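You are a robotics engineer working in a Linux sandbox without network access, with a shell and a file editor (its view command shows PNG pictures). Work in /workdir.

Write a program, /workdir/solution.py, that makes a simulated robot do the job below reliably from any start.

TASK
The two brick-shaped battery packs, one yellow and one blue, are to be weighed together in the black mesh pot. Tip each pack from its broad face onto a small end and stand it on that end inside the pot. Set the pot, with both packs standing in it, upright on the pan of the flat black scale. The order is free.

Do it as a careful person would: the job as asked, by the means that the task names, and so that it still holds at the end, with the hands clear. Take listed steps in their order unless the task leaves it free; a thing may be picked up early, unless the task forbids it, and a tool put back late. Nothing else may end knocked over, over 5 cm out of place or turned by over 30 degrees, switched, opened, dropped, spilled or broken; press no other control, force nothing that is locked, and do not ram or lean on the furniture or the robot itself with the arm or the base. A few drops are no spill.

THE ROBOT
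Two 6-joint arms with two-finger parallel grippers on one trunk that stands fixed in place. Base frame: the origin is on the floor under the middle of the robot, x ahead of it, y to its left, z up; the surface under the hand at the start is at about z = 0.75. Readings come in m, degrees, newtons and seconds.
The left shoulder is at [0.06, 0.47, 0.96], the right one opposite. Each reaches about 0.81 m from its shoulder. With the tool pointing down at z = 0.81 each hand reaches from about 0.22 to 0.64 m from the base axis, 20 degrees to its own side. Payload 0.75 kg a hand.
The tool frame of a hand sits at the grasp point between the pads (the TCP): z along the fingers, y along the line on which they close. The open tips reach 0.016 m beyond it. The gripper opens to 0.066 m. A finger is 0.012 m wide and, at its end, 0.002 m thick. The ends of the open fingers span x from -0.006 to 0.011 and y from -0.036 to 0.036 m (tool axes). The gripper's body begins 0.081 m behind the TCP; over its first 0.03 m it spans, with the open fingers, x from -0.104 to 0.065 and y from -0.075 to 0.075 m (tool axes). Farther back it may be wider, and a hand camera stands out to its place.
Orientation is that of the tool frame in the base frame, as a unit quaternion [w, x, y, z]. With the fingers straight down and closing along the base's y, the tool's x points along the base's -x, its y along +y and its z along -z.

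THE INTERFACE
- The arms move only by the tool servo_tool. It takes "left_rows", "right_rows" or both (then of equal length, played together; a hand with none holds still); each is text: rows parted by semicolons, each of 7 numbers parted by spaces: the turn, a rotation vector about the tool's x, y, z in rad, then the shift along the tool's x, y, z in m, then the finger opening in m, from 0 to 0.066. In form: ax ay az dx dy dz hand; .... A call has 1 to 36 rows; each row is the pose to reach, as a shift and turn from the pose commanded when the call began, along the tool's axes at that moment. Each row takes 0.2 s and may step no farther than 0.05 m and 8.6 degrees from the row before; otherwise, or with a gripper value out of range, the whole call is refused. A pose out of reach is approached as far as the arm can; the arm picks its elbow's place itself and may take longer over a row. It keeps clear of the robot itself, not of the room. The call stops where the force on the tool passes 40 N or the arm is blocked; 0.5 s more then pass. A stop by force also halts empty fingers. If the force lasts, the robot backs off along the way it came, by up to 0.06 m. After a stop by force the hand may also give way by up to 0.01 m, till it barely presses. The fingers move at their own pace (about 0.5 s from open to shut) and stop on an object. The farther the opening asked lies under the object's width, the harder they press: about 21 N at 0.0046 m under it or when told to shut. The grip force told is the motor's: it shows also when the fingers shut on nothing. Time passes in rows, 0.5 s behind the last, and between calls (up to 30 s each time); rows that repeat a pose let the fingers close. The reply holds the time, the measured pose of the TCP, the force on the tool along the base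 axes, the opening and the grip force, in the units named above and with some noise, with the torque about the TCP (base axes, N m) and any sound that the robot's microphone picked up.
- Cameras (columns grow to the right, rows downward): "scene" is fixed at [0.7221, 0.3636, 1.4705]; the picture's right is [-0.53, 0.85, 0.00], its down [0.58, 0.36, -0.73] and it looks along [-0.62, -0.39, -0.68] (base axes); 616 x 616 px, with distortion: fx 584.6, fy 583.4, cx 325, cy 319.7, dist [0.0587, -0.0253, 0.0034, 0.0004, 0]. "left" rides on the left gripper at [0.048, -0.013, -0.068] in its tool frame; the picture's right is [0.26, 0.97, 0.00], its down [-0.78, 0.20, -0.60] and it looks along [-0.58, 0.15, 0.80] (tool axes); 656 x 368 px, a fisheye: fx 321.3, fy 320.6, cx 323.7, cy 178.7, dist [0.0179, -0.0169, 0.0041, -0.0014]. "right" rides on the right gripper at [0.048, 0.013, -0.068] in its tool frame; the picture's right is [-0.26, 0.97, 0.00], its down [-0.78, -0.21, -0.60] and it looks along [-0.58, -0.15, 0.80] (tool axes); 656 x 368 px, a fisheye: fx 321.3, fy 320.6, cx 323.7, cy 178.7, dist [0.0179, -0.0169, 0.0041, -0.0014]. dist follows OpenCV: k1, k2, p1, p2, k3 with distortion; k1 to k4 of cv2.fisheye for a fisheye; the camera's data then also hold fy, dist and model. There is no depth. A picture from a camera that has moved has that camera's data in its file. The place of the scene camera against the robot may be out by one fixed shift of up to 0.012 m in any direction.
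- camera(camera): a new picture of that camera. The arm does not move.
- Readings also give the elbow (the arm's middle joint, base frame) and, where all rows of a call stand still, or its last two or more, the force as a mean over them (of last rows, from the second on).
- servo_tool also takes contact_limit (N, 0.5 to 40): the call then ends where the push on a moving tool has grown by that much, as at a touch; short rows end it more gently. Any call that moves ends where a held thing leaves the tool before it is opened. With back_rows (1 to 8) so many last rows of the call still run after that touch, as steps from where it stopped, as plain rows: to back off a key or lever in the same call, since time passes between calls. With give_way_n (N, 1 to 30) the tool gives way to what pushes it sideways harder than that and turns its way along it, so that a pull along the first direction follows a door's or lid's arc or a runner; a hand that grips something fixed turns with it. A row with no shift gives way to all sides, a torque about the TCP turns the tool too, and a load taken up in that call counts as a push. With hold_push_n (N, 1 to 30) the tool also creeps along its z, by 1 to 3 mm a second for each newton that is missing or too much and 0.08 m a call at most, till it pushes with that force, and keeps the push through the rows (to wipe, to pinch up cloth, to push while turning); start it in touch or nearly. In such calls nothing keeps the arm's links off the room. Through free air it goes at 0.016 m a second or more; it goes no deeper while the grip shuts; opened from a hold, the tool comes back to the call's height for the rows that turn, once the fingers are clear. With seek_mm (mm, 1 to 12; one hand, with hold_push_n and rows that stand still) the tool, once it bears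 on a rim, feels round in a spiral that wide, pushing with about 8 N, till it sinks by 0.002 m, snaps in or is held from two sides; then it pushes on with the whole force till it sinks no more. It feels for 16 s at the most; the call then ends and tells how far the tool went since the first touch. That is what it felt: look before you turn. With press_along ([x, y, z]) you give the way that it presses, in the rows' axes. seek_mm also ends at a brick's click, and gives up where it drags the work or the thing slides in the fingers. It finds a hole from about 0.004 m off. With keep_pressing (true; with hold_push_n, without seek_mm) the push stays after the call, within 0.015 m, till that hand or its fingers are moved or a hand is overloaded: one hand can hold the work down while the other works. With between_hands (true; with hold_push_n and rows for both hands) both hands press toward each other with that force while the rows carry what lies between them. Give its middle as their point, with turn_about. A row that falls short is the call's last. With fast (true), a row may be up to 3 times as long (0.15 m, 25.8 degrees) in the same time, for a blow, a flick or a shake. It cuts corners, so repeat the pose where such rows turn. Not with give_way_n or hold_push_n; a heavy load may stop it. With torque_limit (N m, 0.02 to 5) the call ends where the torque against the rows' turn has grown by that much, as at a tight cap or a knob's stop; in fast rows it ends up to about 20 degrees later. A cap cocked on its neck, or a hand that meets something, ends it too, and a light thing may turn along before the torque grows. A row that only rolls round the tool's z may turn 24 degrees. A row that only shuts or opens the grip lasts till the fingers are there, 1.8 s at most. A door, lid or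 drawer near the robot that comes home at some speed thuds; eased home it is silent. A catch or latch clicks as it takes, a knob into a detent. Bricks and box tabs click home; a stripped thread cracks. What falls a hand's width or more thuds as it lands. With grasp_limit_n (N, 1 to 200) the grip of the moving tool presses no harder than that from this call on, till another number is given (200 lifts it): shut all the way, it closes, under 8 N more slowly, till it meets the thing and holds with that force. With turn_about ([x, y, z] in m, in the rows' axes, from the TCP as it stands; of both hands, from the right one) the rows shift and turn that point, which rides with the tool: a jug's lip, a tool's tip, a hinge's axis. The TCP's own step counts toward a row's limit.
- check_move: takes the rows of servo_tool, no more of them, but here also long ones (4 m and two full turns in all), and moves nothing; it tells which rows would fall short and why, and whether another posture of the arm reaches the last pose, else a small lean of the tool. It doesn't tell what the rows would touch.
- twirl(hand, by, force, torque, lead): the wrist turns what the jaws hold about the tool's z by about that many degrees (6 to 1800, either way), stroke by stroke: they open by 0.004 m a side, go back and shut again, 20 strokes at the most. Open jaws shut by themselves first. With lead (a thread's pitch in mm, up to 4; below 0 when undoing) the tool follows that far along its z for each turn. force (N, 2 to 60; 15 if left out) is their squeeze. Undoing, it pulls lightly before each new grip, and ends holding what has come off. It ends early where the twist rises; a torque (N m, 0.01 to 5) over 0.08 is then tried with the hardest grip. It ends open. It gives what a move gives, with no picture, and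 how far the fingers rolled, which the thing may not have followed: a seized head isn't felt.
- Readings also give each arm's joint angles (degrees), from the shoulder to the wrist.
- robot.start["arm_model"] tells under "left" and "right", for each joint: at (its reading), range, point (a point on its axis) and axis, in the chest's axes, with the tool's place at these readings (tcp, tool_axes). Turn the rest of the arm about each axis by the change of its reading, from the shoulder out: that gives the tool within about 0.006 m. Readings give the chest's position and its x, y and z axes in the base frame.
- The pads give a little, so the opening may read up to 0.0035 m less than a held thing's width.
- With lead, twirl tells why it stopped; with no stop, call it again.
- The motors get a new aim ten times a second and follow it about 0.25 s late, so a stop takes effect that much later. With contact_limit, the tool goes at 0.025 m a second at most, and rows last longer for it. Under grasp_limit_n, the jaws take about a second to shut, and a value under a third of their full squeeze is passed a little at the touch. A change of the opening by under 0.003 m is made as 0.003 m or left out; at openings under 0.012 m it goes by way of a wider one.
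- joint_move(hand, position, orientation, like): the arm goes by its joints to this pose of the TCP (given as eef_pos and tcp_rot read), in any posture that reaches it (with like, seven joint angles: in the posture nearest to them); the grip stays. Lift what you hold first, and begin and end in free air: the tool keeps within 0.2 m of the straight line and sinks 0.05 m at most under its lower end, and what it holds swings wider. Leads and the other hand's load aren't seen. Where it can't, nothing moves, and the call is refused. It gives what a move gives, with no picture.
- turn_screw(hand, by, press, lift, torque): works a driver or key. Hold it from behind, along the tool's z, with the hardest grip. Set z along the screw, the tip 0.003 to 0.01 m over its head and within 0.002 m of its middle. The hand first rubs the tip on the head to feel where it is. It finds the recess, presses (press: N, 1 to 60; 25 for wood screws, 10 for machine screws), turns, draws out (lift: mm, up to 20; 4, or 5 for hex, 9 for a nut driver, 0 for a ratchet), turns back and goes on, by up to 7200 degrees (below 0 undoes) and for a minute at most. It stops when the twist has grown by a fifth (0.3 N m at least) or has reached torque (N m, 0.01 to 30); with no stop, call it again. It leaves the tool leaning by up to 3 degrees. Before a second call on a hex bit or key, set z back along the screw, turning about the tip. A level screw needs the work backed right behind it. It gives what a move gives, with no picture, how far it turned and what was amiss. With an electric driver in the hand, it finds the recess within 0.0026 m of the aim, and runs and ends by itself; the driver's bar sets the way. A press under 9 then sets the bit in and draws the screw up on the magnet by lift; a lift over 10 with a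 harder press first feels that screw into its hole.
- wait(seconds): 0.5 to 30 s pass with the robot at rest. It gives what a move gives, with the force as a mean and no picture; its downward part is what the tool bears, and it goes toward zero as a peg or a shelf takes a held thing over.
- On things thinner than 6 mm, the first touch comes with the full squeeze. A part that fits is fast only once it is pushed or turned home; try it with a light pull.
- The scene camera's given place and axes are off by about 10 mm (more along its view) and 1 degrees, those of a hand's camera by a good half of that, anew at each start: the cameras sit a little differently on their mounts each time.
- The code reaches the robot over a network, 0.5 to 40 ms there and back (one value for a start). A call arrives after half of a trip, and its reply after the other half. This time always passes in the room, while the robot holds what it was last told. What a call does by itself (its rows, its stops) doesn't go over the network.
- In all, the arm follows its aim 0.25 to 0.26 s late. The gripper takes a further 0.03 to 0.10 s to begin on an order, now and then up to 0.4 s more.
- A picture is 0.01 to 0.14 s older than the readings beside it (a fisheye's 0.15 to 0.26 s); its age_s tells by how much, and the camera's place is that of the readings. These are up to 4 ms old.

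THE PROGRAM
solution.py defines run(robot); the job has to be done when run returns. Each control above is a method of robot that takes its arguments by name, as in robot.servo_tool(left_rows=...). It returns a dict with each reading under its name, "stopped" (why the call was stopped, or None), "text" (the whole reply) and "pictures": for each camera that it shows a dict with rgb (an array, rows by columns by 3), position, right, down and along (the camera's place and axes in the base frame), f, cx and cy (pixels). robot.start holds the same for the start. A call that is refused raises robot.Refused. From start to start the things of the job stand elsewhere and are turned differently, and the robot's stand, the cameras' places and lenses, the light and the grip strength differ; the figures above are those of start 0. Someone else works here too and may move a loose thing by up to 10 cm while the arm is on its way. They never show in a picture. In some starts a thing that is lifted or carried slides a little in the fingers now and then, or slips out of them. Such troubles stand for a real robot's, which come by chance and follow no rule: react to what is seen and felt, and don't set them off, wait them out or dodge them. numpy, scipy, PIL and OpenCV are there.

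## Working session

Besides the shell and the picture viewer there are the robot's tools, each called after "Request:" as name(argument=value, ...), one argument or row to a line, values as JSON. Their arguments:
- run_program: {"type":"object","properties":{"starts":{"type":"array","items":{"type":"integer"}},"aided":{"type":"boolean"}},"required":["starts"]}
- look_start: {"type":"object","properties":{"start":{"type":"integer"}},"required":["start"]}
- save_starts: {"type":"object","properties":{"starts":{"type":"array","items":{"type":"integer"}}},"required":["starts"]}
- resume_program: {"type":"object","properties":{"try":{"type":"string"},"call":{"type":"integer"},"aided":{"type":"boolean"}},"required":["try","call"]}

Start 0 reads:
time_s: 0.0
left_eef_pos: [0.3241, 0.1428, 1.0555]
left_tcp_rot: [-0.004, 0.0, 1.0, 0.004]
left_contact_force: [-1.0, 0.3, -1.2]
left_moment: [-0.02, -0.07, -0.02]
left_gripper_width: 0.0659
left_grasp_force: 0.0
left_joint angles: [51.1, 12.6, 0.0, 74.5, 0.1, 93.6, 51.0]
left_elbow: [0.138, 0.3739, 1.2401]
right_eef_pos: [0.3367, -0.1099, 0.9967]
right_tcp_rot: [-0.003, 0.002, 1.0, -0.005]
right_contact_force: [-0.5, -0.3, -0.3]
right_moment: [0.01, 0.02, 0.0]
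right_gripper_width: 0.0659
right_grasp_force: 0.1
right_joint angles: [52.5, 19.8, 0.0, 75.1, 0.0, 85.8, 52.8]
right_elbow: [0.1561, -0.3449, 1.2218]
chest position: [-0.0002, 0.0, 0.96]
chest axes: [[1.0, -0.0002, 0.0], [0.0002, 1.0, 0.0], [0.0, 0.0, 1.0]]
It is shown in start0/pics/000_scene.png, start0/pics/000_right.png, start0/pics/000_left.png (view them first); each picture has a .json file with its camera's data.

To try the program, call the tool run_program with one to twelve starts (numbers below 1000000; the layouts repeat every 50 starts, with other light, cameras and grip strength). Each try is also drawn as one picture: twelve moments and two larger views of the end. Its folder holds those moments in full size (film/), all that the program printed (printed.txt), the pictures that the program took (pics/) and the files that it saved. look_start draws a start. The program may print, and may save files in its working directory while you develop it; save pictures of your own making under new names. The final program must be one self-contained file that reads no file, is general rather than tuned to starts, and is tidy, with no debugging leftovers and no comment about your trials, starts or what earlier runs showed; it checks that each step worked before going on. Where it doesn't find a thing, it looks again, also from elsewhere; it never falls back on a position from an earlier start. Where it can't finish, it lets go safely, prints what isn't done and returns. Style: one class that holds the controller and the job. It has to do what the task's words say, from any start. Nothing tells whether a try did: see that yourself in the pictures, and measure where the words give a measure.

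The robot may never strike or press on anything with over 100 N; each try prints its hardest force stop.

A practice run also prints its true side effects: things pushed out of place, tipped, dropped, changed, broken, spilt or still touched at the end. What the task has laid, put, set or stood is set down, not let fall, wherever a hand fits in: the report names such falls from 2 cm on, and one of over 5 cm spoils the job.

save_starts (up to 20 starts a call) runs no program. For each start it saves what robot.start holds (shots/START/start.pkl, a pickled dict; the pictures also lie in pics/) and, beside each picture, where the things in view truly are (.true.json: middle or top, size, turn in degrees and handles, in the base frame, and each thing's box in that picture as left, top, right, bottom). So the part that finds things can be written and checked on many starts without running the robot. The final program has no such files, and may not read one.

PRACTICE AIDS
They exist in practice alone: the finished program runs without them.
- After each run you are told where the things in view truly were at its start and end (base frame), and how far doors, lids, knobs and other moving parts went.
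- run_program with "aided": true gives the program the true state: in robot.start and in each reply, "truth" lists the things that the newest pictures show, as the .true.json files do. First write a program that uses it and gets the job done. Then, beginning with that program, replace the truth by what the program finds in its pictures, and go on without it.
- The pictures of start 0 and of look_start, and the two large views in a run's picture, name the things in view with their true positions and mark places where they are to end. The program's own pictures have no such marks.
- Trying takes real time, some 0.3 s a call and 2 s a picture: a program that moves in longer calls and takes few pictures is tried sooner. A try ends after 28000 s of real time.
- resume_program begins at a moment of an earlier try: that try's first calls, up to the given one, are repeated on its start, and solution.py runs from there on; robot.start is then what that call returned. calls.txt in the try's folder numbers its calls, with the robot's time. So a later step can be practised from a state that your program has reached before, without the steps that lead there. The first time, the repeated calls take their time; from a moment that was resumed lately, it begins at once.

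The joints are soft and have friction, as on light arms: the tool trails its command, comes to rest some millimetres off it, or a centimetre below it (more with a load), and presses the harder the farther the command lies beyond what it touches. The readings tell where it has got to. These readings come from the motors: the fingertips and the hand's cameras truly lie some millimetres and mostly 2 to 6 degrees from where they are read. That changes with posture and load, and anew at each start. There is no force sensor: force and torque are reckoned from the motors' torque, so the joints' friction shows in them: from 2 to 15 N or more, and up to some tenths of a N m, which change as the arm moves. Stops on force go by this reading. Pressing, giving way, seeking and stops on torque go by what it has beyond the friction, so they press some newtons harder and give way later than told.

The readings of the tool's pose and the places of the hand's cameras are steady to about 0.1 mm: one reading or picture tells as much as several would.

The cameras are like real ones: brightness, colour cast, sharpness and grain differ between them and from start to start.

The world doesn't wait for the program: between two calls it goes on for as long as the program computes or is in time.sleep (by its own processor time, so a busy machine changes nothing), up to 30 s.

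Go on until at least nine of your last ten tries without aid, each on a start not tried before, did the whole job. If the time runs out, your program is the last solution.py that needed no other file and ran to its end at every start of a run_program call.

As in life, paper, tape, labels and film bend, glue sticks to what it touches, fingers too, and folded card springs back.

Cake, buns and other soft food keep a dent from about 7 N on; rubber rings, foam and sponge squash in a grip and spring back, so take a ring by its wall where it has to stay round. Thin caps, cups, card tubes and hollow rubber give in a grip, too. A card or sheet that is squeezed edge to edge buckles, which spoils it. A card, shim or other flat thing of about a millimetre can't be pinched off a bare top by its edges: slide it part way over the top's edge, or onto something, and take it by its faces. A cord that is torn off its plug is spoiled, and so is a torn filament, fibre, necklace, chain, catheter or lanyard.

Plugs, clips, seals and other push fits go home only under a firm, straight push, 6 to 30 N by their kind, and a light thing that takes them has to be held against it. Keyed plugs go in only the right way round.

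```bash
cd /workdir; ls -laR . | head -50; for f in start0/pics/*.json; do echo $f; cat $f; echo; done; nproc; free -g; python3 -c "import cv2, scipy, numpy; print(cv2.__version__, scipy.__version__, numpy.__version__)"; pip list 2>/dev/null
```

```text
.:
total 16
drwxr-xr-x  4 agent agent 4096 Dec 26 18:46 .
drwxr-xr-x 22 root  root  4096 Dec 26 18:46 ..
drwxr-xr-x  2 agent agent 4096 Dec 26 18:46 pics
drwxr-xr-x  3 agent agent 4096 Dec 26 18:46 start0

./pics:
total 8
drwxr-xr-x 2 agent agent 4096 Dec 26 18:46 .
drwxr-xr-x 4 agent agent 4096 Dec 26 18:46 ..

./start0:
total 12
drwxr-xr-x 3 agent agent 4096 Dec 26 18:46 .
drwxr-xr-x 4 agent agent 4096 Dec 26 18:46 ..
drwxr-xr-x 2 agent agent 4096 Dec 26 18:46 pics

./start0/pics:
total 1332
drwxr-xr-x 2 agent agent   4096 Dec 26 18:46 .
drwxr-xr-x 3 agent agent   4096 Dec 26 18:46 ..
-rw-r--r-- 1 agent agent    275 Jan  1  1970 000_left.json
-rw-r--r-- 1 agent agent 402534 Jan  1  1970 000_left.png
-rw-r--r-- 1 agent agent    277 Jan  1  1970 000_right.json
-rw-r--r-- 1 agent agent 302891 Jan  1  1970 000_right.png
-rw-r--r-- 1 agent agent    275 Jan  1  1970 000_scene.json
-rw-r--r-- 1 agent agent 634595 Jan  1  1970 000_scene.png
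start0/pics/000_left.json
{"position": [0.2766, 0.1294, 1.1239], "right": [-0.2552, 0.9668, 0.0106], "down": [0.7807, 0.1995, 0.5923], "along": [0.5706, 0.1594, -0.8056], "f": 321.3, "cx": 323.7, "cy": 178.7, "fy": 320.6, "dist": [0.0179, -0.0169, 0.0041, -0.0014], "model": "fisheye", "age_s": 0.189}
start0/pics/000_right.json
{"position": [0.2899, -0.0966, 1.0651], "right": [0.2613, 0.9652, -0.0114], "down": [0.7787, -0.2038, 0.5935], "along": [0.5705, -0.1639, -0.8048], "f": 321.3, "cx": 323.7, "cy": 178.7, "fy": 320.6, "dist": [0.0179, -0.0169, 0.0041, -0.0014], "model": "fisheye", "age_s": 0.21}
start0/pics/000_scene.json
{"position": [0.7221, 0.3636, 1.4705], "right": [-0.5301, 0.848, 0.0], "down": [0.5803, 0.3628, -0.7291], "along": [-0.6183, -0.3865, -0.6844], "f": 584.6, "cx": 325.0, "cy": 319.7, "fy": 583.4, "dist": [0.0587, -0.0253, 0.0034, 0.0004, 0], "model": "radial", "age_s": 0.114}
2
               total        used        free      shared  buff/cache   available
Mem:               3           0           3           0           0           3
Swap:              0           0           0
4.12.0 1.16.1 2.3.5
```

View /workdir/start0/pics/000_scene.png

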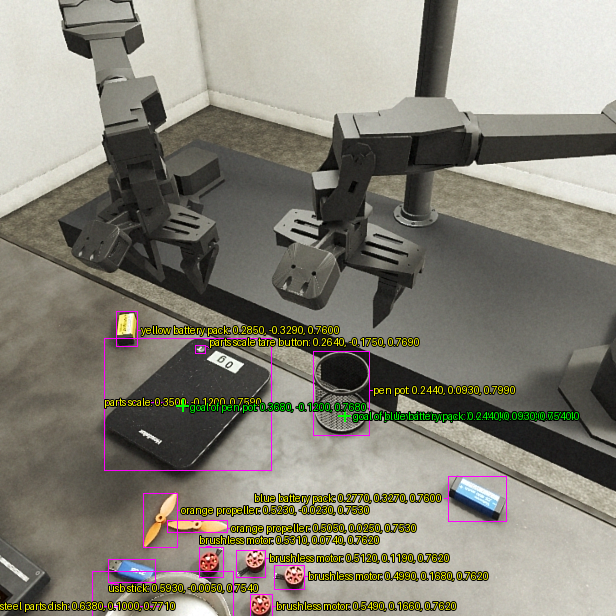

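View /workdir/start0/pics/000_right.png

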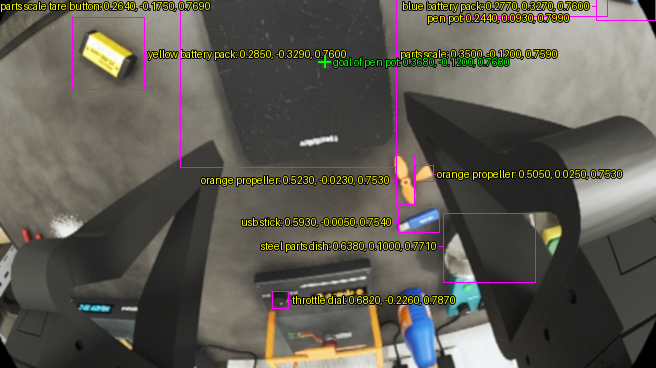

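View /workdir/start0/pics/000_left.png

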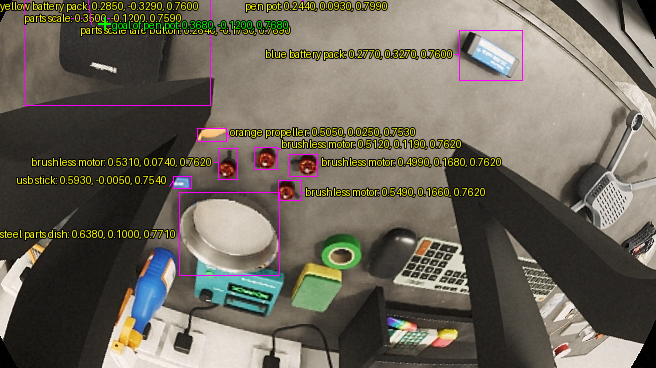

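Request:
save_starts(
  starts=[0,1,2,3,4,5,6,7,8,9,10,11,12,13,14,15,16,17,18,19],
)

```text
shots/0: start.pkl, pics/000_scene.true.json, pics/000_right.true.json, pics/000_left.true.json
shots/1: start.pkl, pics/000_scene.true.json, pics/000_right.true.json, pics/000_left.true.json
shots/2: start.pkl, pics/000_scene.true.json, pics/000_right.true.json, pics/000_left.true.json
shots/3: start.pkl, pics/000_scene.true.json, pics/000_right.true.json, pics/000_left.true.json
shots/4: start.pkl, pics/000_scene.true.json, pics/000_right.true.json, pics/000_left.true.json
shots/5: start.pkl, pics/000_scene.true.json, pics/000_right.true.json, pics/000_left.true.json
shots/6: start.pkl, pics/000_scene.true.json, pics/000_right.true.json, pics/000_left.true.json
shots/7: start.pkl, pics/000_scene.true.json, pics/000_right.true.json, pics/000_left.true.json
shots/8: start.pkl, pics/000_scene.true.json, pics/000_right.true.json, pics/000_left.true.json
shots/9: start.pkl, pics/000_scene.true.json, pics/000_right.true.json, pics/000_left.true.json
shots/10: start.pkl, pics/000_scene.true.json, pics/000_right.true.json, pics/000_left.true.json
shots/11: start.pkl, pics/000_scene.true.json, pics/000_right.true.json, pics/000_left.true.json
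shots/12: start.pkl, pics/000_scene.true.json, pics/000_right.true.json, pics/000_left.true.json
shots/13: start.pkl, pics/000_scene.true.json, pics/000_right.true.json, pics/000_left.true.json
shots/14: start.pkl, pics/000_scene.true.json, pics/000_right.true.json, pics/000_left.true.json
shots/15: start.pkl, pics/000_scene.true.json, pics/000_right.true.json, pics/000_left.true.json
shots/16: start.pkl, pics/000_scene.true.json, pics/000_right.true.json, pics/000_left.true.json
shots/17: start.pkl, pics/000_scene.true.json, pics/000_right.true.json, pics/000_left.true.json
shots/18: start.pkl, pics/000_scene.true.json, pics/000_right.true.json, pics/000_left.true.json
shots/19: start.pkl, pics/000_scene.true.json, pics/000_right.true.json, pics/000_left.true.json
```

```bash
cd /workdir; ls -R shots | head -30; ls pics | head; cat shots/0/*scene*.true.json 2>/dev/null | head -c 6000
```

```text
shots:
0
1
10
11
12
13
14
15
16
17
18
19
2
3
4
5
6
7
8
9

shots/0:
pics
start.pkl

shots/0/pics:
000_left.json
000_left.png
000_left.true.json
```

```bash
cd /workdir; ls shots/0/pics; cat shots/0/pics/000_scene.true.json; python3 -c "
import pickle
s=pickle.load(open('shots/0/start.pkl','rb'))
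for k,v in s.items():
    if k=='pictures':
        for c,p in v.items(): print(c,{a:(b if a!='rgb' else b.shape) for a,b in p.items()})
    else: print(k,repr(v))
"
```

```text
000_left.json
000_left.png
000_left.true.json
000_right.json
000_right.png
000_right.true.json
000_scene.json
000_scene.png
000_scene.true.json
{"time_s": 0.0, "things": [{"name": "yellow battery pack", "centre": [0.285, -0.329, 0.76], "size": [0.07, 0.026, 0.02], "yaw": -138.0, "tilt": 0, "foot_top_z": [0.75, 0.77], "box": [116, 311, 137, 346]}, {"name": "pen pot", "top": [0.244, 0.093, 0.754], "size": [0.055, 0.055], "yaw": -154.0}, {"name": "blue battery pack", "centre": [0.277, 0.327, 0.76], "size": [0.07, 0.026, 0.02], "yaw": -90.0, "tilt": 0, "foot_top_z": [0.75, 0.77], "box": [448, 476, 506, 521]}, {"name": "pen pot", "centre": [0.244, 0.093, 0.799], "size": [0.08, 0.08, 0.098], "yaw": -154.0, "tilt": 0, "foot_top_z": [0.75, 0.848], "box": [313, 351, 369, 435]}, {"name": "parts scale pan", "top": [0.368, -0.12, 0.768], "size": [0.146, 0.14], "yaw": -90.0}, {"name": "parts scale", "centre": [0.35, -0.12, 0.759], "size": [0.17, 0.22, 0.018], "yaw": -90.0, "tilt": 0, "foot_top_z": [0.75, 0.768], "box": [104, 338, 271, 470]}, {"name": "parts scale tare button", "centre": [0.264, -0.175, 0.769], "handles": [[0.264, -0.175, 0.771]], "moves": "slides", "axis": [0.0, 0.0, -1.0], "now": -0.0, "shut_open": [0.0, 0.002], "box": [195, 345, 205, 353]}, {"name": "orange propeller", "centre": [0.523, -0.023, 0.753], "size": [0.08, 0.014, 0.006], "yaw": 13.0, "tilt": 0, "foot_top_z": [0.75, 0.756], "box": [143, 493, 177, 547]}, {"name": "orange propeller", "centre": [0.505, 0.025, 0.753], "size": [0.08, 0.014, 0.006], "yaw": -62.0, "tilt": 0, "foot_top_z": [0.75, 0.756], "box": [167, 520, 227, 532]}, {"name":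 "brushless motor", "centre": [0.499, 0.168, 0.762], "size": [0.037, 0.023, 0.024], "yaw": -70.0, "tilt": 0, "foot_top_z": [0.75, 0.775], "box": [274, 565, 304, 589]}, {"name": "brushless motor", "centre": [0.512, 0.119, 0.762], "size": [0.037, 0.023, 0.024], "yaw": -25.0, "tilt": 0, "foot_top_z": [0.75, 0.775], "box": [236, 550, 265, 577]}, {"name": "brushless motor", "centre": [0.531, 0.074, 0.762], "size": [0.037, 0.023, 0.024], "yaw": -170.0, "tilt": 0, "foot_top_z": [0.75, 0.775], "box": [199, 547, 223, 577]}, {"name": "usb stick", "centre": [0.593, -0.005, 0.754], "size": [0.058, 0.018, 0.009], "yaw": -75.0, "tilt": 0, "foot_top_z": [0.75, 0.759], "box": [108, 559, 155, 582]}, {"name": "brushless motor", "centre": [0.549, 0.166, 0.762], "size": [0.037, 0.023, 0.024], "yaw": 60.0, "tilt": 0, "foot_top_z": [0.75, 0.775], "box": [250, 594, 272, 631]}, {"name": "throttle dial", "centre": [0.682, -0.226, 0.787], "handles": [[0.682, -0.226, 0.789]], "moves": "turns", "axis": [0.0, 0.0, -1.0], "pivot": [0.682, -0.226, 0.778], "now": 0.0, "shut_open": [0.0, 180.0]}, {"name": "steel parts dish", "centre": [0.638, 0.1, 0.771], "size": [0.15, 0.146, 0.042], "yaw": -90.0, "tilt": 0, "foot_top_z": [0.75, 0.792], "box": [92, 571, 233, 649]}]}stopped None
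text 'time_s: 0.0\nleft_eef_pos: [0.3241, 0.1428, 1.0555]\nleft_tcp_rot: [-0.004, 0.0, 1.0, 0.004]\nleft_contact_force: [-1.0, 0.3, -1.2]\nleft_moment: [-0.02, -0.07, -0.02]\nleft_gripper_width: 0.0659\nleft_grasp_force: 0.0\nleft_joint angles: [51.1, 12.6, 0.0, 74.5, 0.1, 93.6, 51.0]\nleft_elbow: [0.138, 0.3739, 1.2401]\nright_eef_pos: [0.3367, -0.1099, 0.9967]\nright_tcp_rot: [-0.003, 0.002, 1.0, -0.005]\nright_contact_force: [-0.5, -0.3, -0.3]\nright_moment: [0.01, 0.02, 0.0]\nright_gripper_width: 0.0659\nright_grasp_force: 0.1\nright_joint angles: [52.5, 19.8, 0.0, 75.1, 0.0, 85.8, 52.8]\nright_elbow: [0.1561, -0.3449, 1.2218]\nchest position: [-0.0002, 0.0, 0.96]\nchest axes: [[1.0, -0.0002, 0.0], [0.0002, 1.0, 0.0], [0.0, 0.0, 1.0]]'
time_s 0.0
left_eef_pos [0.3241, 0.1428, 1.0555]
left_tcp_rot [-0.004, 0.0, 1.0, 0.004]
left_contact_force [-1.0, 0.3, -1.2]
left_moment [-0.02, -0.07, -0.02]
left_gripper_width 0.0659
left_grasp_force 0.0
left_joint angles [51.1, 12.6, 0.0, 74.5, 0.1, 93.6, 51.0]
left_elbow [0.138, 0.3739, 1.2401]
right_eef_pos [0.3367, -0.1099, 0.9967]
right_tcp_rot [-0.003, 0.002, 1.0, -0.005]
right_contact_force [-0.5, -0.3, -0.3]
right_moment [0.01, 0.02, 0.0]
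right_gripper_width 0.0659
right_grasp_force 0.1
right_joint angles [52.5, 19.8, 0.0, 75.1, 0.0, 85.8, 52.8]
right_elbow [0.1561, -0.3449, 1.2218]
chest position [-0.0002, 0.0, 0.96]
chest axes [[1.0, -0.0002, 0.0], [0.0002, 1.0, 0.0], [0.0, 0.0, 1.0]]
scene {'position': array([0.7221, 0.3636, 1.4705]), 'right': array([-0.5301,  0.848 ,  0.    ]), 'down': array([ 0.5803,  0.3628, -0.7291]), 'along': array([-0.6183, -0.3865, -0.6844]), 'f': 584.6, 'cx': 325.0, 'cy': 319.7, 'fy': 583.4, 'dist': array([ 0.0587, -0.0253,  0.0034,  0.0004,  0.    ]), 'model': 'radial', 'age_s': 0.114, 'rgb': (616, 616, 3)}
right {'position': array([ 0.2899, -0.0966,  1.0651]), 'right': array([ 0.2613,  0.9652, -0.0114]), 'down': array([ 0.7787, -0.2038,  0.5935]), 'along': array([ 0.5705, -0.1639, -0.8048]), 'f': 321.3, 'cx': 323.7, 'cy': 178.7, 'fy': 320.6, 'dist': array([ 0.0179, -0.0169,  0.0041, -0.0014]), 'model': 'fisheye', 'age_s': 0.21, 'rgb': (368, 656, 3)}
left {'position': array([0.2766, 0.1294, 1.1239]), 'right': array([-0.2552,  0.9668,  0.0106]), 'down': array([0.7807, 0.1995, 0.5923]), 'along': array([ 0.5706,  0.1594, -0.8056]), 'f': 321.3, 'cx': 323.7, 'cy': 178.7, 'fy': 320.6, 'dist': array([ 0.0179, -0.0169,  0.0041, -0.0014]), 'model': 'fisheye', 'age_s': 0.189, 'rgb': (368, 656, 3)}
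arm_model {'left': {'at': [51.06, 12.57, 0.0, 74.5, 0.08, 93.64, 50.98], 'range': [[-175.0, 175.0], [-104.0, 70.0], [0.0, 0.0], [2.0, 178.0], [-175.0, 175.0], [-105.0, 126.0], [-175.0, 175.0]], 'point': [[0.06, 0.47, -0.0481], [0.06, 0.47, 0.0], [0.06, 0.47, 0.0], [0.1376, 0.374, 0.2799], [0.2631, 0.2187, 0.2901], [0.3259, 0.141, 0.2952], [0.325, 0.1419, 0.1905]], 'axis': [[0.0, 0.0, -1.0], [0.7778, 0.6285, 0.0], [0.0, 0.0, 0.0], [0.7778, 0.6285, 0.0], [-0.6277, 0.7768, -0.0512], [0.7778, 0.6285, -0.0014], [0.0089, -0.0087, 0.9999]], 'slides': [False, False, False, False, False, False, False], 'tcp': [0.3242, 0.1427, 0.0955], 'tool_axes': [[-1.0, 0.0005, 0.0081], [0.0006, 1.0, 0.0087], [-0.0081, 0.0087, -0.9999]]}, 'right': {'at': [52.49, 19.82, 0.0, 75.12, -0.01, 85.8, 52.76], 'range': [[-175.0, 175.0], [-104.0, 70.0], [0.0, 0.0], [2.0, 178.0], [-175.0, 175.0], [-105.0, 126.0], [-175.0, 175.0]], 'point': [[0.06, -0.47, -0.048], [0.06, -0.47, 0.0], [0.06, -0.47, 0.0], [0.156, -0.3449, 0.262], [0.2773, -0.1868, 0.2448], [0.338, -0.1078, 0.2362], [0.3372, -0.1088, 0.1315]], 'axis': [[0.0, 0.0, 1.0], [-0.7933, 0.6088, 0.0], [0.0, 0.0, 0.0], [-0.7933, 0.6088, 0.0], [0.6066, 0.7903, -0.0861], [-0.7933, 0.6088, -0.0002], [-0.0077, -0.0103, -0.9999]], 'slides': [False, False, False, False, False, False, False], 'tcp': [0.3365, -0.1098, 0.0365], 'tool_axes': [[-1.0, 0.0054, 0.0068], [0.0053, 0.9999, -0.0103], [-0.0069, -0.0103, -0.9999]]}}
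```

Request:
save_starts(
  starts=[20,21,22,23,24,25,26,27,28,29],
)

```text
shots/20: start.pkl, pics/000_scene.true.json, pics/000_right.true.json, pics/000_left.true.json
shots/21: start.pkl, pics/000_scene.true.json, pics/000_right.true.json, pics/000_left.true.json
shots/22: start.pkl, pics/000_scene.true.json, pics/000_right.true.json, pics/000_left.true.json
shots/23: start.pkl, pics/000_scene.true.json, pics/000_right.true.json, pics/000_left.true.json
shots/24: start.pkl, pics/000_scene.true.json, pics/000_right.true.json, pics/000_left.true.json
shots/25: start.pkl, pics/000_scene.true.json, pics/000_right.true.json, pics/000_left.true.json
shots/26: start.pkl, pics/000_scene.true.json, pics/000_right.true.json, pics/000_left.true.json
shots/27: start.pkl, pics/000_scene.true.json, pics/000_right.true.json, pics/000_left.true.json
shots/28: start.pkl, pics/000_scene.true.json, pics/000_right.true.json, pics/000_left.true.json
shots/29: start.pkl, pics/000_scene.true.json, pics/000_right.true.json, pics/000_left.true.json
```

```bash
cd /workdir; cat > summ.py <<'E'
import json,pickle,sys,glob,numpy as np
for i in sorted(int(p.split('/')[1]) for p in glob.glob('shots/*')):
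    th={}
    for c in ['scene','left','right']:
        for t in json.load(open(f'shots/{i}/pics/000_{c}.true.json'))['things']:
            k=t['name']+('_top' if 'top' in t else '')
            th.setdefault(k,t)
    s=pickle.load(open(f'shots/{i}/start.pkl','rb'))
    o=f'{i:2d} '
    for n in ['yellow battery pack','blue battery pack','pen pot','parts scale']:
        t=th.get(n)
        o+= f"| {n[:6]} {t['centre']} {t['size']} {t['yaw']} " if t else '| none'
    print(o, s['pictures']['scene']['position'], s['chest position'])
E
python3 summ.py
python3 -c "
from PIL import Image
for k in range(2):
    W=Image.new('RGB',(616*3,616*3))
    for i in range(9):
        W.paste(Image.open(f'shots/{i+9*k}/pics/000_scene.png'),(616*(i%3),616*(i//3)))
    W.save(f'm{k}.png')
"
```

```text
 0 | yellow [0.285, -0.329, 0.76] [0.07, 0.026, 0.02] -138.0 | blue b [0.277, 0.327, 0.76] [0.07, 0.026, 0.02] -90.0 | pen po [0.244, 0.093, 0.799] [0.08, 0.08, 0.098] -154.0 | parts  [0.35, -0.12, 0.759] [0.17, 0.22, 0.018] -90.0  [0.7221 0.3636 1.4705] [-0.0002, 0.0, 0.96]
 1 | yellow [0.352, -0.354, 0.76] [0.07, 0.026, 0.02] 12.0 | blue b [0.373, 0.209, 0.76] [0.07, 0.026, 0.02] 38.0 | pen po [0.391, 0.054, 0.799] [0.08, 0.08, 0.098] 111.0 | parts  [0.35, -0.12, 0.759] [0.17, 0.22, 0.018] -90.0  [-0.2492 -0.5006  1.3175] [0.0001, -0.0, 0.9601]
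 2 | yellow [0.346, -0.418, 0.76] [0.07, 0.026, 0.02] -137.0 | blue b [0.301, 0.342, 0.76] [0.07, 0.026, 0.02] 93.0 | pen po [0.354, 0.183, 0.799] [0.08, 0.08, 0.098] 15.0 | parts  [0.35, -0.12, 0.759] [0.17, 0.22, 0.018] -90.0  [ 0.8508 -0.3076  1.5089] [0.0001, 0.0001, 0.9601]
 3 | yellow [0.479, -0.293, 0.76] [0.07, 0.026, 0.02] -115.0 | blue b [0.305, 0.344, 0.76] [0.07, 0.026, 0.02] -66.0 | pen po [0.412, 0.107, 0.799] [0.08, 0.08, 0.098] 176.0 | parts  [0.4, -0.12, 0.759] [0.17, 0.22, 0.018] -90.0  [0.2556 0.7635 1.3849] [0.0001, -0.0, 0.96]
 4 | yellow [0.458, -0.391, 0.76] [0.07, 0.026, 0.02] 157.0 | blue b [0.513, 0.34, 0.76] [0.07, 0.026, 0.02] 107.0 | pen po [0.302, 0.164, 0.799] [0.08, 0.08, 0.098] 161.0 | parts  [0.4, -0.12, 0.759] [0.17, 0.22, 0.018] -90.0  [0.8991 0.2263 1.533 ] [0.0003, 0.0001, 0.96]
 5 | yellow [0.327, -0.41, 0.76] [0.07, 0.026, 0.02] -6.0 | blue b [0.475, 0.278, 0.76] [0.07, 0.026, 0.02] -151.0 | pen po [0.238, 0.074, 0.799] [0.08, 0.08, 0.098] -115.0 | parts  [0.35, -0.17, 0.759] [0.17, 0.22, 0.018] -90.0  [-0.0833  0.6093  1.877 ] [-0.0, -0.0001, 0.96]
 6 | yellow [0.356, -0.269, 0.76] [0.07, 0.026, 0.02] -30.0 | blue b [0.398, 0.245, 0.76] [0.07, 0.026, 0.02] 68.0 | pen po [0.392, 0.083, 0.799] [0.08, 0.08, 0.098] 110.0 | parts  [0.35, -0.12, 0.759] [0.17, 0.22, 0.018] -90.0  [0.7319 0.2161 1.5027] [-0.0, 0.0001, 0.9599]
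 7 | yellow [0.311, -0.424, 0.76] [0.07, 0.026, 0.02] -114.0 | blue b [0.295, 0.112, 0.76] [0.07, 0.026, 0.02] -61.0 | pen po [0.424, 0.006, 0.799] [0.08, 0.08, 0.098] 26.0 | parts  [0.4, -0.17, 0.759] [0.17, 0.22, 0.018] -90.0  [ 0.6366 -0.5573  1.5274] [-0.0001, -0.0001, 0.9601]
 8 | yellow [0.31, -0.41, 0.76] [0.07, 0.026, 0.02] 137.0 | blue b [0.447, 0.354, 0.76] [0.07, 0.026, 0.02] 65.0 | pen po [0.289, 0.145, 0.799] [0.08, 0.08, 0.098] -179.0 | parts  [0.35, -0.12, 0.759] [0.17, 0.22, 0.018] -90.0  [0.8324 0.4091 1.4551] [0.0001, -0.0001, 0.9599]
 9 | yellow [0.324, -0.276, 0.76] [0.07, 0.026, 0.02] -56.0 | blue b [0.35, 0.353, 0.76] [0.07, 0.026, 0.02] -6.0 | pen po [0.259, 0.143, 0.799] [0.08, 0.08, 0.098] -40.0 | parts  [0.35, -0.12, 0.759] [0.17, 0.22, 0.018] -90.0  [ 0.7842 -0.2186  1.4661] [0.0, -0.0, 0.96]
10 | yellow [0.345, -0.383, 0.76] [0.07, 0.026, 0.02] -22.0 | blue b [0.356, 0.333, 0.76] [0.07, 0.026, 0.02] 175.0 | pen po [0.275, 0.207, 0.799] [0.08, 0.08, 0.098] -7.0 | parts  [0.35, -0.12, 0.759] [0.17, 0.22, 0.018] -90.0  [0.6953 0.3676 1.5147] [-0.0001, -0.0, 0.9601]
11 | yellow [0.469, -0.284, 0.76] [0.07, 0.026, 0.02] 80.0 | blue b [0.45, 0.339, 0.76] [0.07, 0.026, 0.02] 132.0 | pen po [0.403, 0.227, 0.799] [0.08, 0.08, 0.098] -66.0 | parts  [0.35, -0.07, 0.759] [0.17, 0.22, 0.018] -90.0  [ 0.9024 -0.4286  1.8474] [0.0, -0.0002, 0.9599]
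12 | yellow [0.361, -0.354, 0.76] [0.07, 0.026, 0.02] 102.0 | blue b [0.433, 0.198, 0.76] [0.07, 0.026, 0.02] -138.0 | pen po [0.289, 0.156, 0.799] [0.08, 0.08, 0.098] 172.0 | parts  [0.35, -0.12, 0.759] [0.17, 0.22, 0.018] -90.0  [-0.111   0.4015  1.446 ] [-0.0, -0.0001, 0.9598]
13 | yellow [0.45, -0.428, 0.76] [0.07, 0.026, 0.02] -1.0 | blue b [0.291, 0.343, 0.76] [0.07, 0.026, 0.02] 134.0 | pen po [0.358, 0.244, 0.799] [0.08, 0.08, 0.098] 161.0 | parts  [0.35, -0.12, 0.759] [0.17, 0.22, 0.018] -90.0  [0.7585 0.4247 1.5143] [0.0, -0.0001, 0.9601]
14 | yellow [0.298, -0.255, 0.76] [0.07, 0.026, 0.02] 57.0 | blue b [0.276, 0.231, 0.76] [0.07, 0.026, 0.02] -160.0 | pen po [0.456, 0.163, 0.799] [0.08, 0.08, 0.098] 89.0 | parts  [0.4, -0.07, 0.759] [0.17, 0.22, 0.018] -90.0  [0.7403 0.135  1.5157] [0.0, -0.0001, 0.9601]
15 | yellow [0.394, -0.377, 0.76] [0.07, 0.026, 0.02] -175.0 | blue b [0.225, 0.242, 0.76] [0.07, 0.026, 0.02] -140.0 | pen po [0.353, 0.079, 0.799] [0.08, 0.08, 0.098] 153.0 | parts  [0.35, -0.12, 0.759] [0.17, 0.22, 0.018] -90.0  [ 0.6854 -0.4204  1.5295] [-0.0002, 0.0, 0.9599]
16 | yellow [0.284, -0.32, 0.76] [0.07, 0.026, 0.02] 112.0 | blue b [0.443, 0.266, 0.76] [0.07, 0.026, 0.02] 132.0 | pen po [0.241, 0.132, 0.799] [0.08, 0.08, 0.098] -177.0 | parts  [0.35, -0.12, 0.759] [0.17, 0.22, 0.018] -90.0  [ 0.6236 -0.6723  1.8269] [-0.0003, 0.0, 0.96]
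17 | yellow [0.431, -0.356, 0.76] [0.07, 0.026, 0.02] 16.0 | blue b [0.417, 0.13, 0.76] [0.07, 0.026, 0.02] -10.0 | pen po [0.329, 0.022, 0.799] [0.08, 0.08, 0.098] -88.0 | parts  [0.35, -0.12, 0.759] [0.17, 0.22, 0.018] -90.0  [ 0.8747 -0.3626  1.3703] [-0.0002, 0.0001, 0.9599]
18 | yellow [0.446, -0.349, 0.76] [0.07, 0.026, 0.02] 5.0 | blue b [0.29, 0.329, 0.76] [0.07, 0.026, 0.02] 148.0 | pen po [0.387, 0.085, 0.799] [0.08, 0.08, 0.098] 141.0 | parts  [0.4, -0.12, 0.759] [0.17, 0.22, 0.018] -90.0  [ 0.6845 -0.3971  1.5782] [-0.0002, 0.0, 0.96]
19 | yellow [0.308, -0.375, 0.76] [0.07, 0.026, 0.02] 158.0 | blue b [0.271, 0.263, 0.76] [0.07, 0.026, 0.02] 95.0 | pen po [0.256, 0.133, 0.799] [0.08, 0.08, 0.098] -53.0 | parts  [0.35, -0.07, 0.759] [0.17, 0.22, 0.018] -90.0  [-0.1237  0.4074  1.5141] [-0.0001, -0.0001, 0.9599]
20 | yellow [0.276, -0.34, 0.76] [0.07, 0.026, 0.02] 72.0 | blue b [0.399, 0.139, 0.76] [0.07, 0.026, 0.02] -132.0 | pen po [0.387, 0.014, 0.799] [0.08, 0.08, 0.098] 178.0 | parts  [0.35, -0.17, 0.759] [0.17, 0.22, 0.018] -90.0  [ 0.7949 -0.1227  1.4352] [0.0001, 0.0001, 0.9599]
21 | yellow [0.335, -0.283, 0.76] [0.07, 0.026, 0.02] -139.0 | blue b [0.315, 0.244, 0.76] [0.07, 0.026, 0.02] -48.0 | pen po [0.288, 0.092, 0.799] [0.08, 0.08, 0.098] 153.0 | parts  [0.35, -0.07, 0.759] [0.17, 0.22, 0.018] -90.0  [-0.1624  0.3828  1.462 ] [-0.0002, -0.0001, 0.96]
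22 | yellow [0.305, -0.317, 0.76] [0.07, 0.026, 0.02] 42.0 | blue b [0.432, 0.302, 0.76] [0.07, 0.026, 0.02] -148.0 | pen po [0.367, 0.085, 0.799] [0.08, 0.08, 0.098] -62.0 | parts  [0.4, -0.17, 0.759] [0.17, 0.22, 0.018] -90.0  [-0.1726 -0.4791  1.4218] [-0.0002, 0.0, 0.9598]
23 | yellow [0.364, -0.439, 0.76] [0.07, 0.026, 0.02] -129.0 | blue b [0.415, 0.324, 0.76] [0.07, 0.026, 0.02] -70.0 | pen po [0.245, 0.12, 0.799] [0.08, 0.08, 0.098] -71.0 | parts  [0.35, -0.12, 0.759] [0.17, 0.22, 0.018] -90.0  [0.8102 0.447  1.3807] [0.0001, 0.0001, 0.9599]
24 | yellow [0.461, -0.34, 0.76] [0.07, 0.026, 0.02] 123.0 | blue b [0.426, 0.213, 0.76] [0.07, 0.026, 0.02] 101.0 | pen po [0.406, 0.032, 0.799] [0.08, 0.08, 0.098] -9.0 | parts  [0.4, -0.12, 0.759] [0.17, 0.22, 0.018] -90.0  [ 0.8051 -0.1527  1.5676] [0.0, -0.0, 0.96]
25 | yellow [0.321, -0.302, 0.76] [0.07, 0.026, 0.02] -44.0 | blue b [0.397, 0.359, 0.76] [0.07, 0.026, 0.02] -58.0 | pen po [0.367, 0.143, 0.799] [0.08, 0.08, 0.098] 107.0 | parts  [0.35, -0.12, 0.759] [0.17, 0.22, 0.018] -90.0  [0.6736 0.4674 1.5047] [-0.0, 0.0, 0.9599]
26 | yellow [0.358, -0.401, 0.76] [0.07, 0.026, 0.02] -15.0 | blue b [0.418, 0.181, 0.76] [0.07, 0.026, 0.02] 124.0 | pen po [0.235, 0.064, 0.799] [0.08, 0.08, 0.098] 170.0 | parts  [0.35, -0.12, 0.759] [0.17, 0.22, 0.018] -90.0  [ 0.7978 -0.417   1.409 ] [0.0002, 0.0, 0.9599]
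27 | yellow [0.369, -0.398, 0.76] [0.07, 0.026, 0.02] 107.0 | blue b [0.474, 0.195, 0.76] [0.07, 0.026, 0.02] -118.0 | pen po [0.353, 0.11, 0.799] [0.08, 0.08, 0.098] -5.0 | parts  [0.35, -0.17, 0.759] [0.17, 0.22, 0.018] -90.0  [0.7981 0.2682 1.4572] [0.0, 0.0, 0.9601]
28 | yellow [0.398, -0.275, 0.76] [0.07, 0.026, 0.02] 16.0 | blue b [0.459, 0.297, 0.76] [0.07, 0.026, 0.02] 123.0 | pen po [0.276, 0.169, 0.799] [0.08, 0.08, 0.098] 21.0 | parts  [0.35, -0.12, 0.759] [0.17, 0.22, 0.018] -90.0  [0.8218 0.0808 1.5112] [0.0001, 0.0001, 0.9598]
29 | yellow [0.353, -0.231, 0.76] [0.07, 0.026, 0.02] -133.0 | blue b [0.271, 0.391, 0.76] [0.07, 0.026, 0.02] -130.0 | pen po [0.381, 0.224, 0.799] [0.08, 0.08, 0.098] -96.0 | parts  [0.35, -0.07, 0.759] [0.17, 0.22, 0.018] -90.0  [ 0.661  -0.5245  1.3064] [0.0, 0.0, 0.9599]
```

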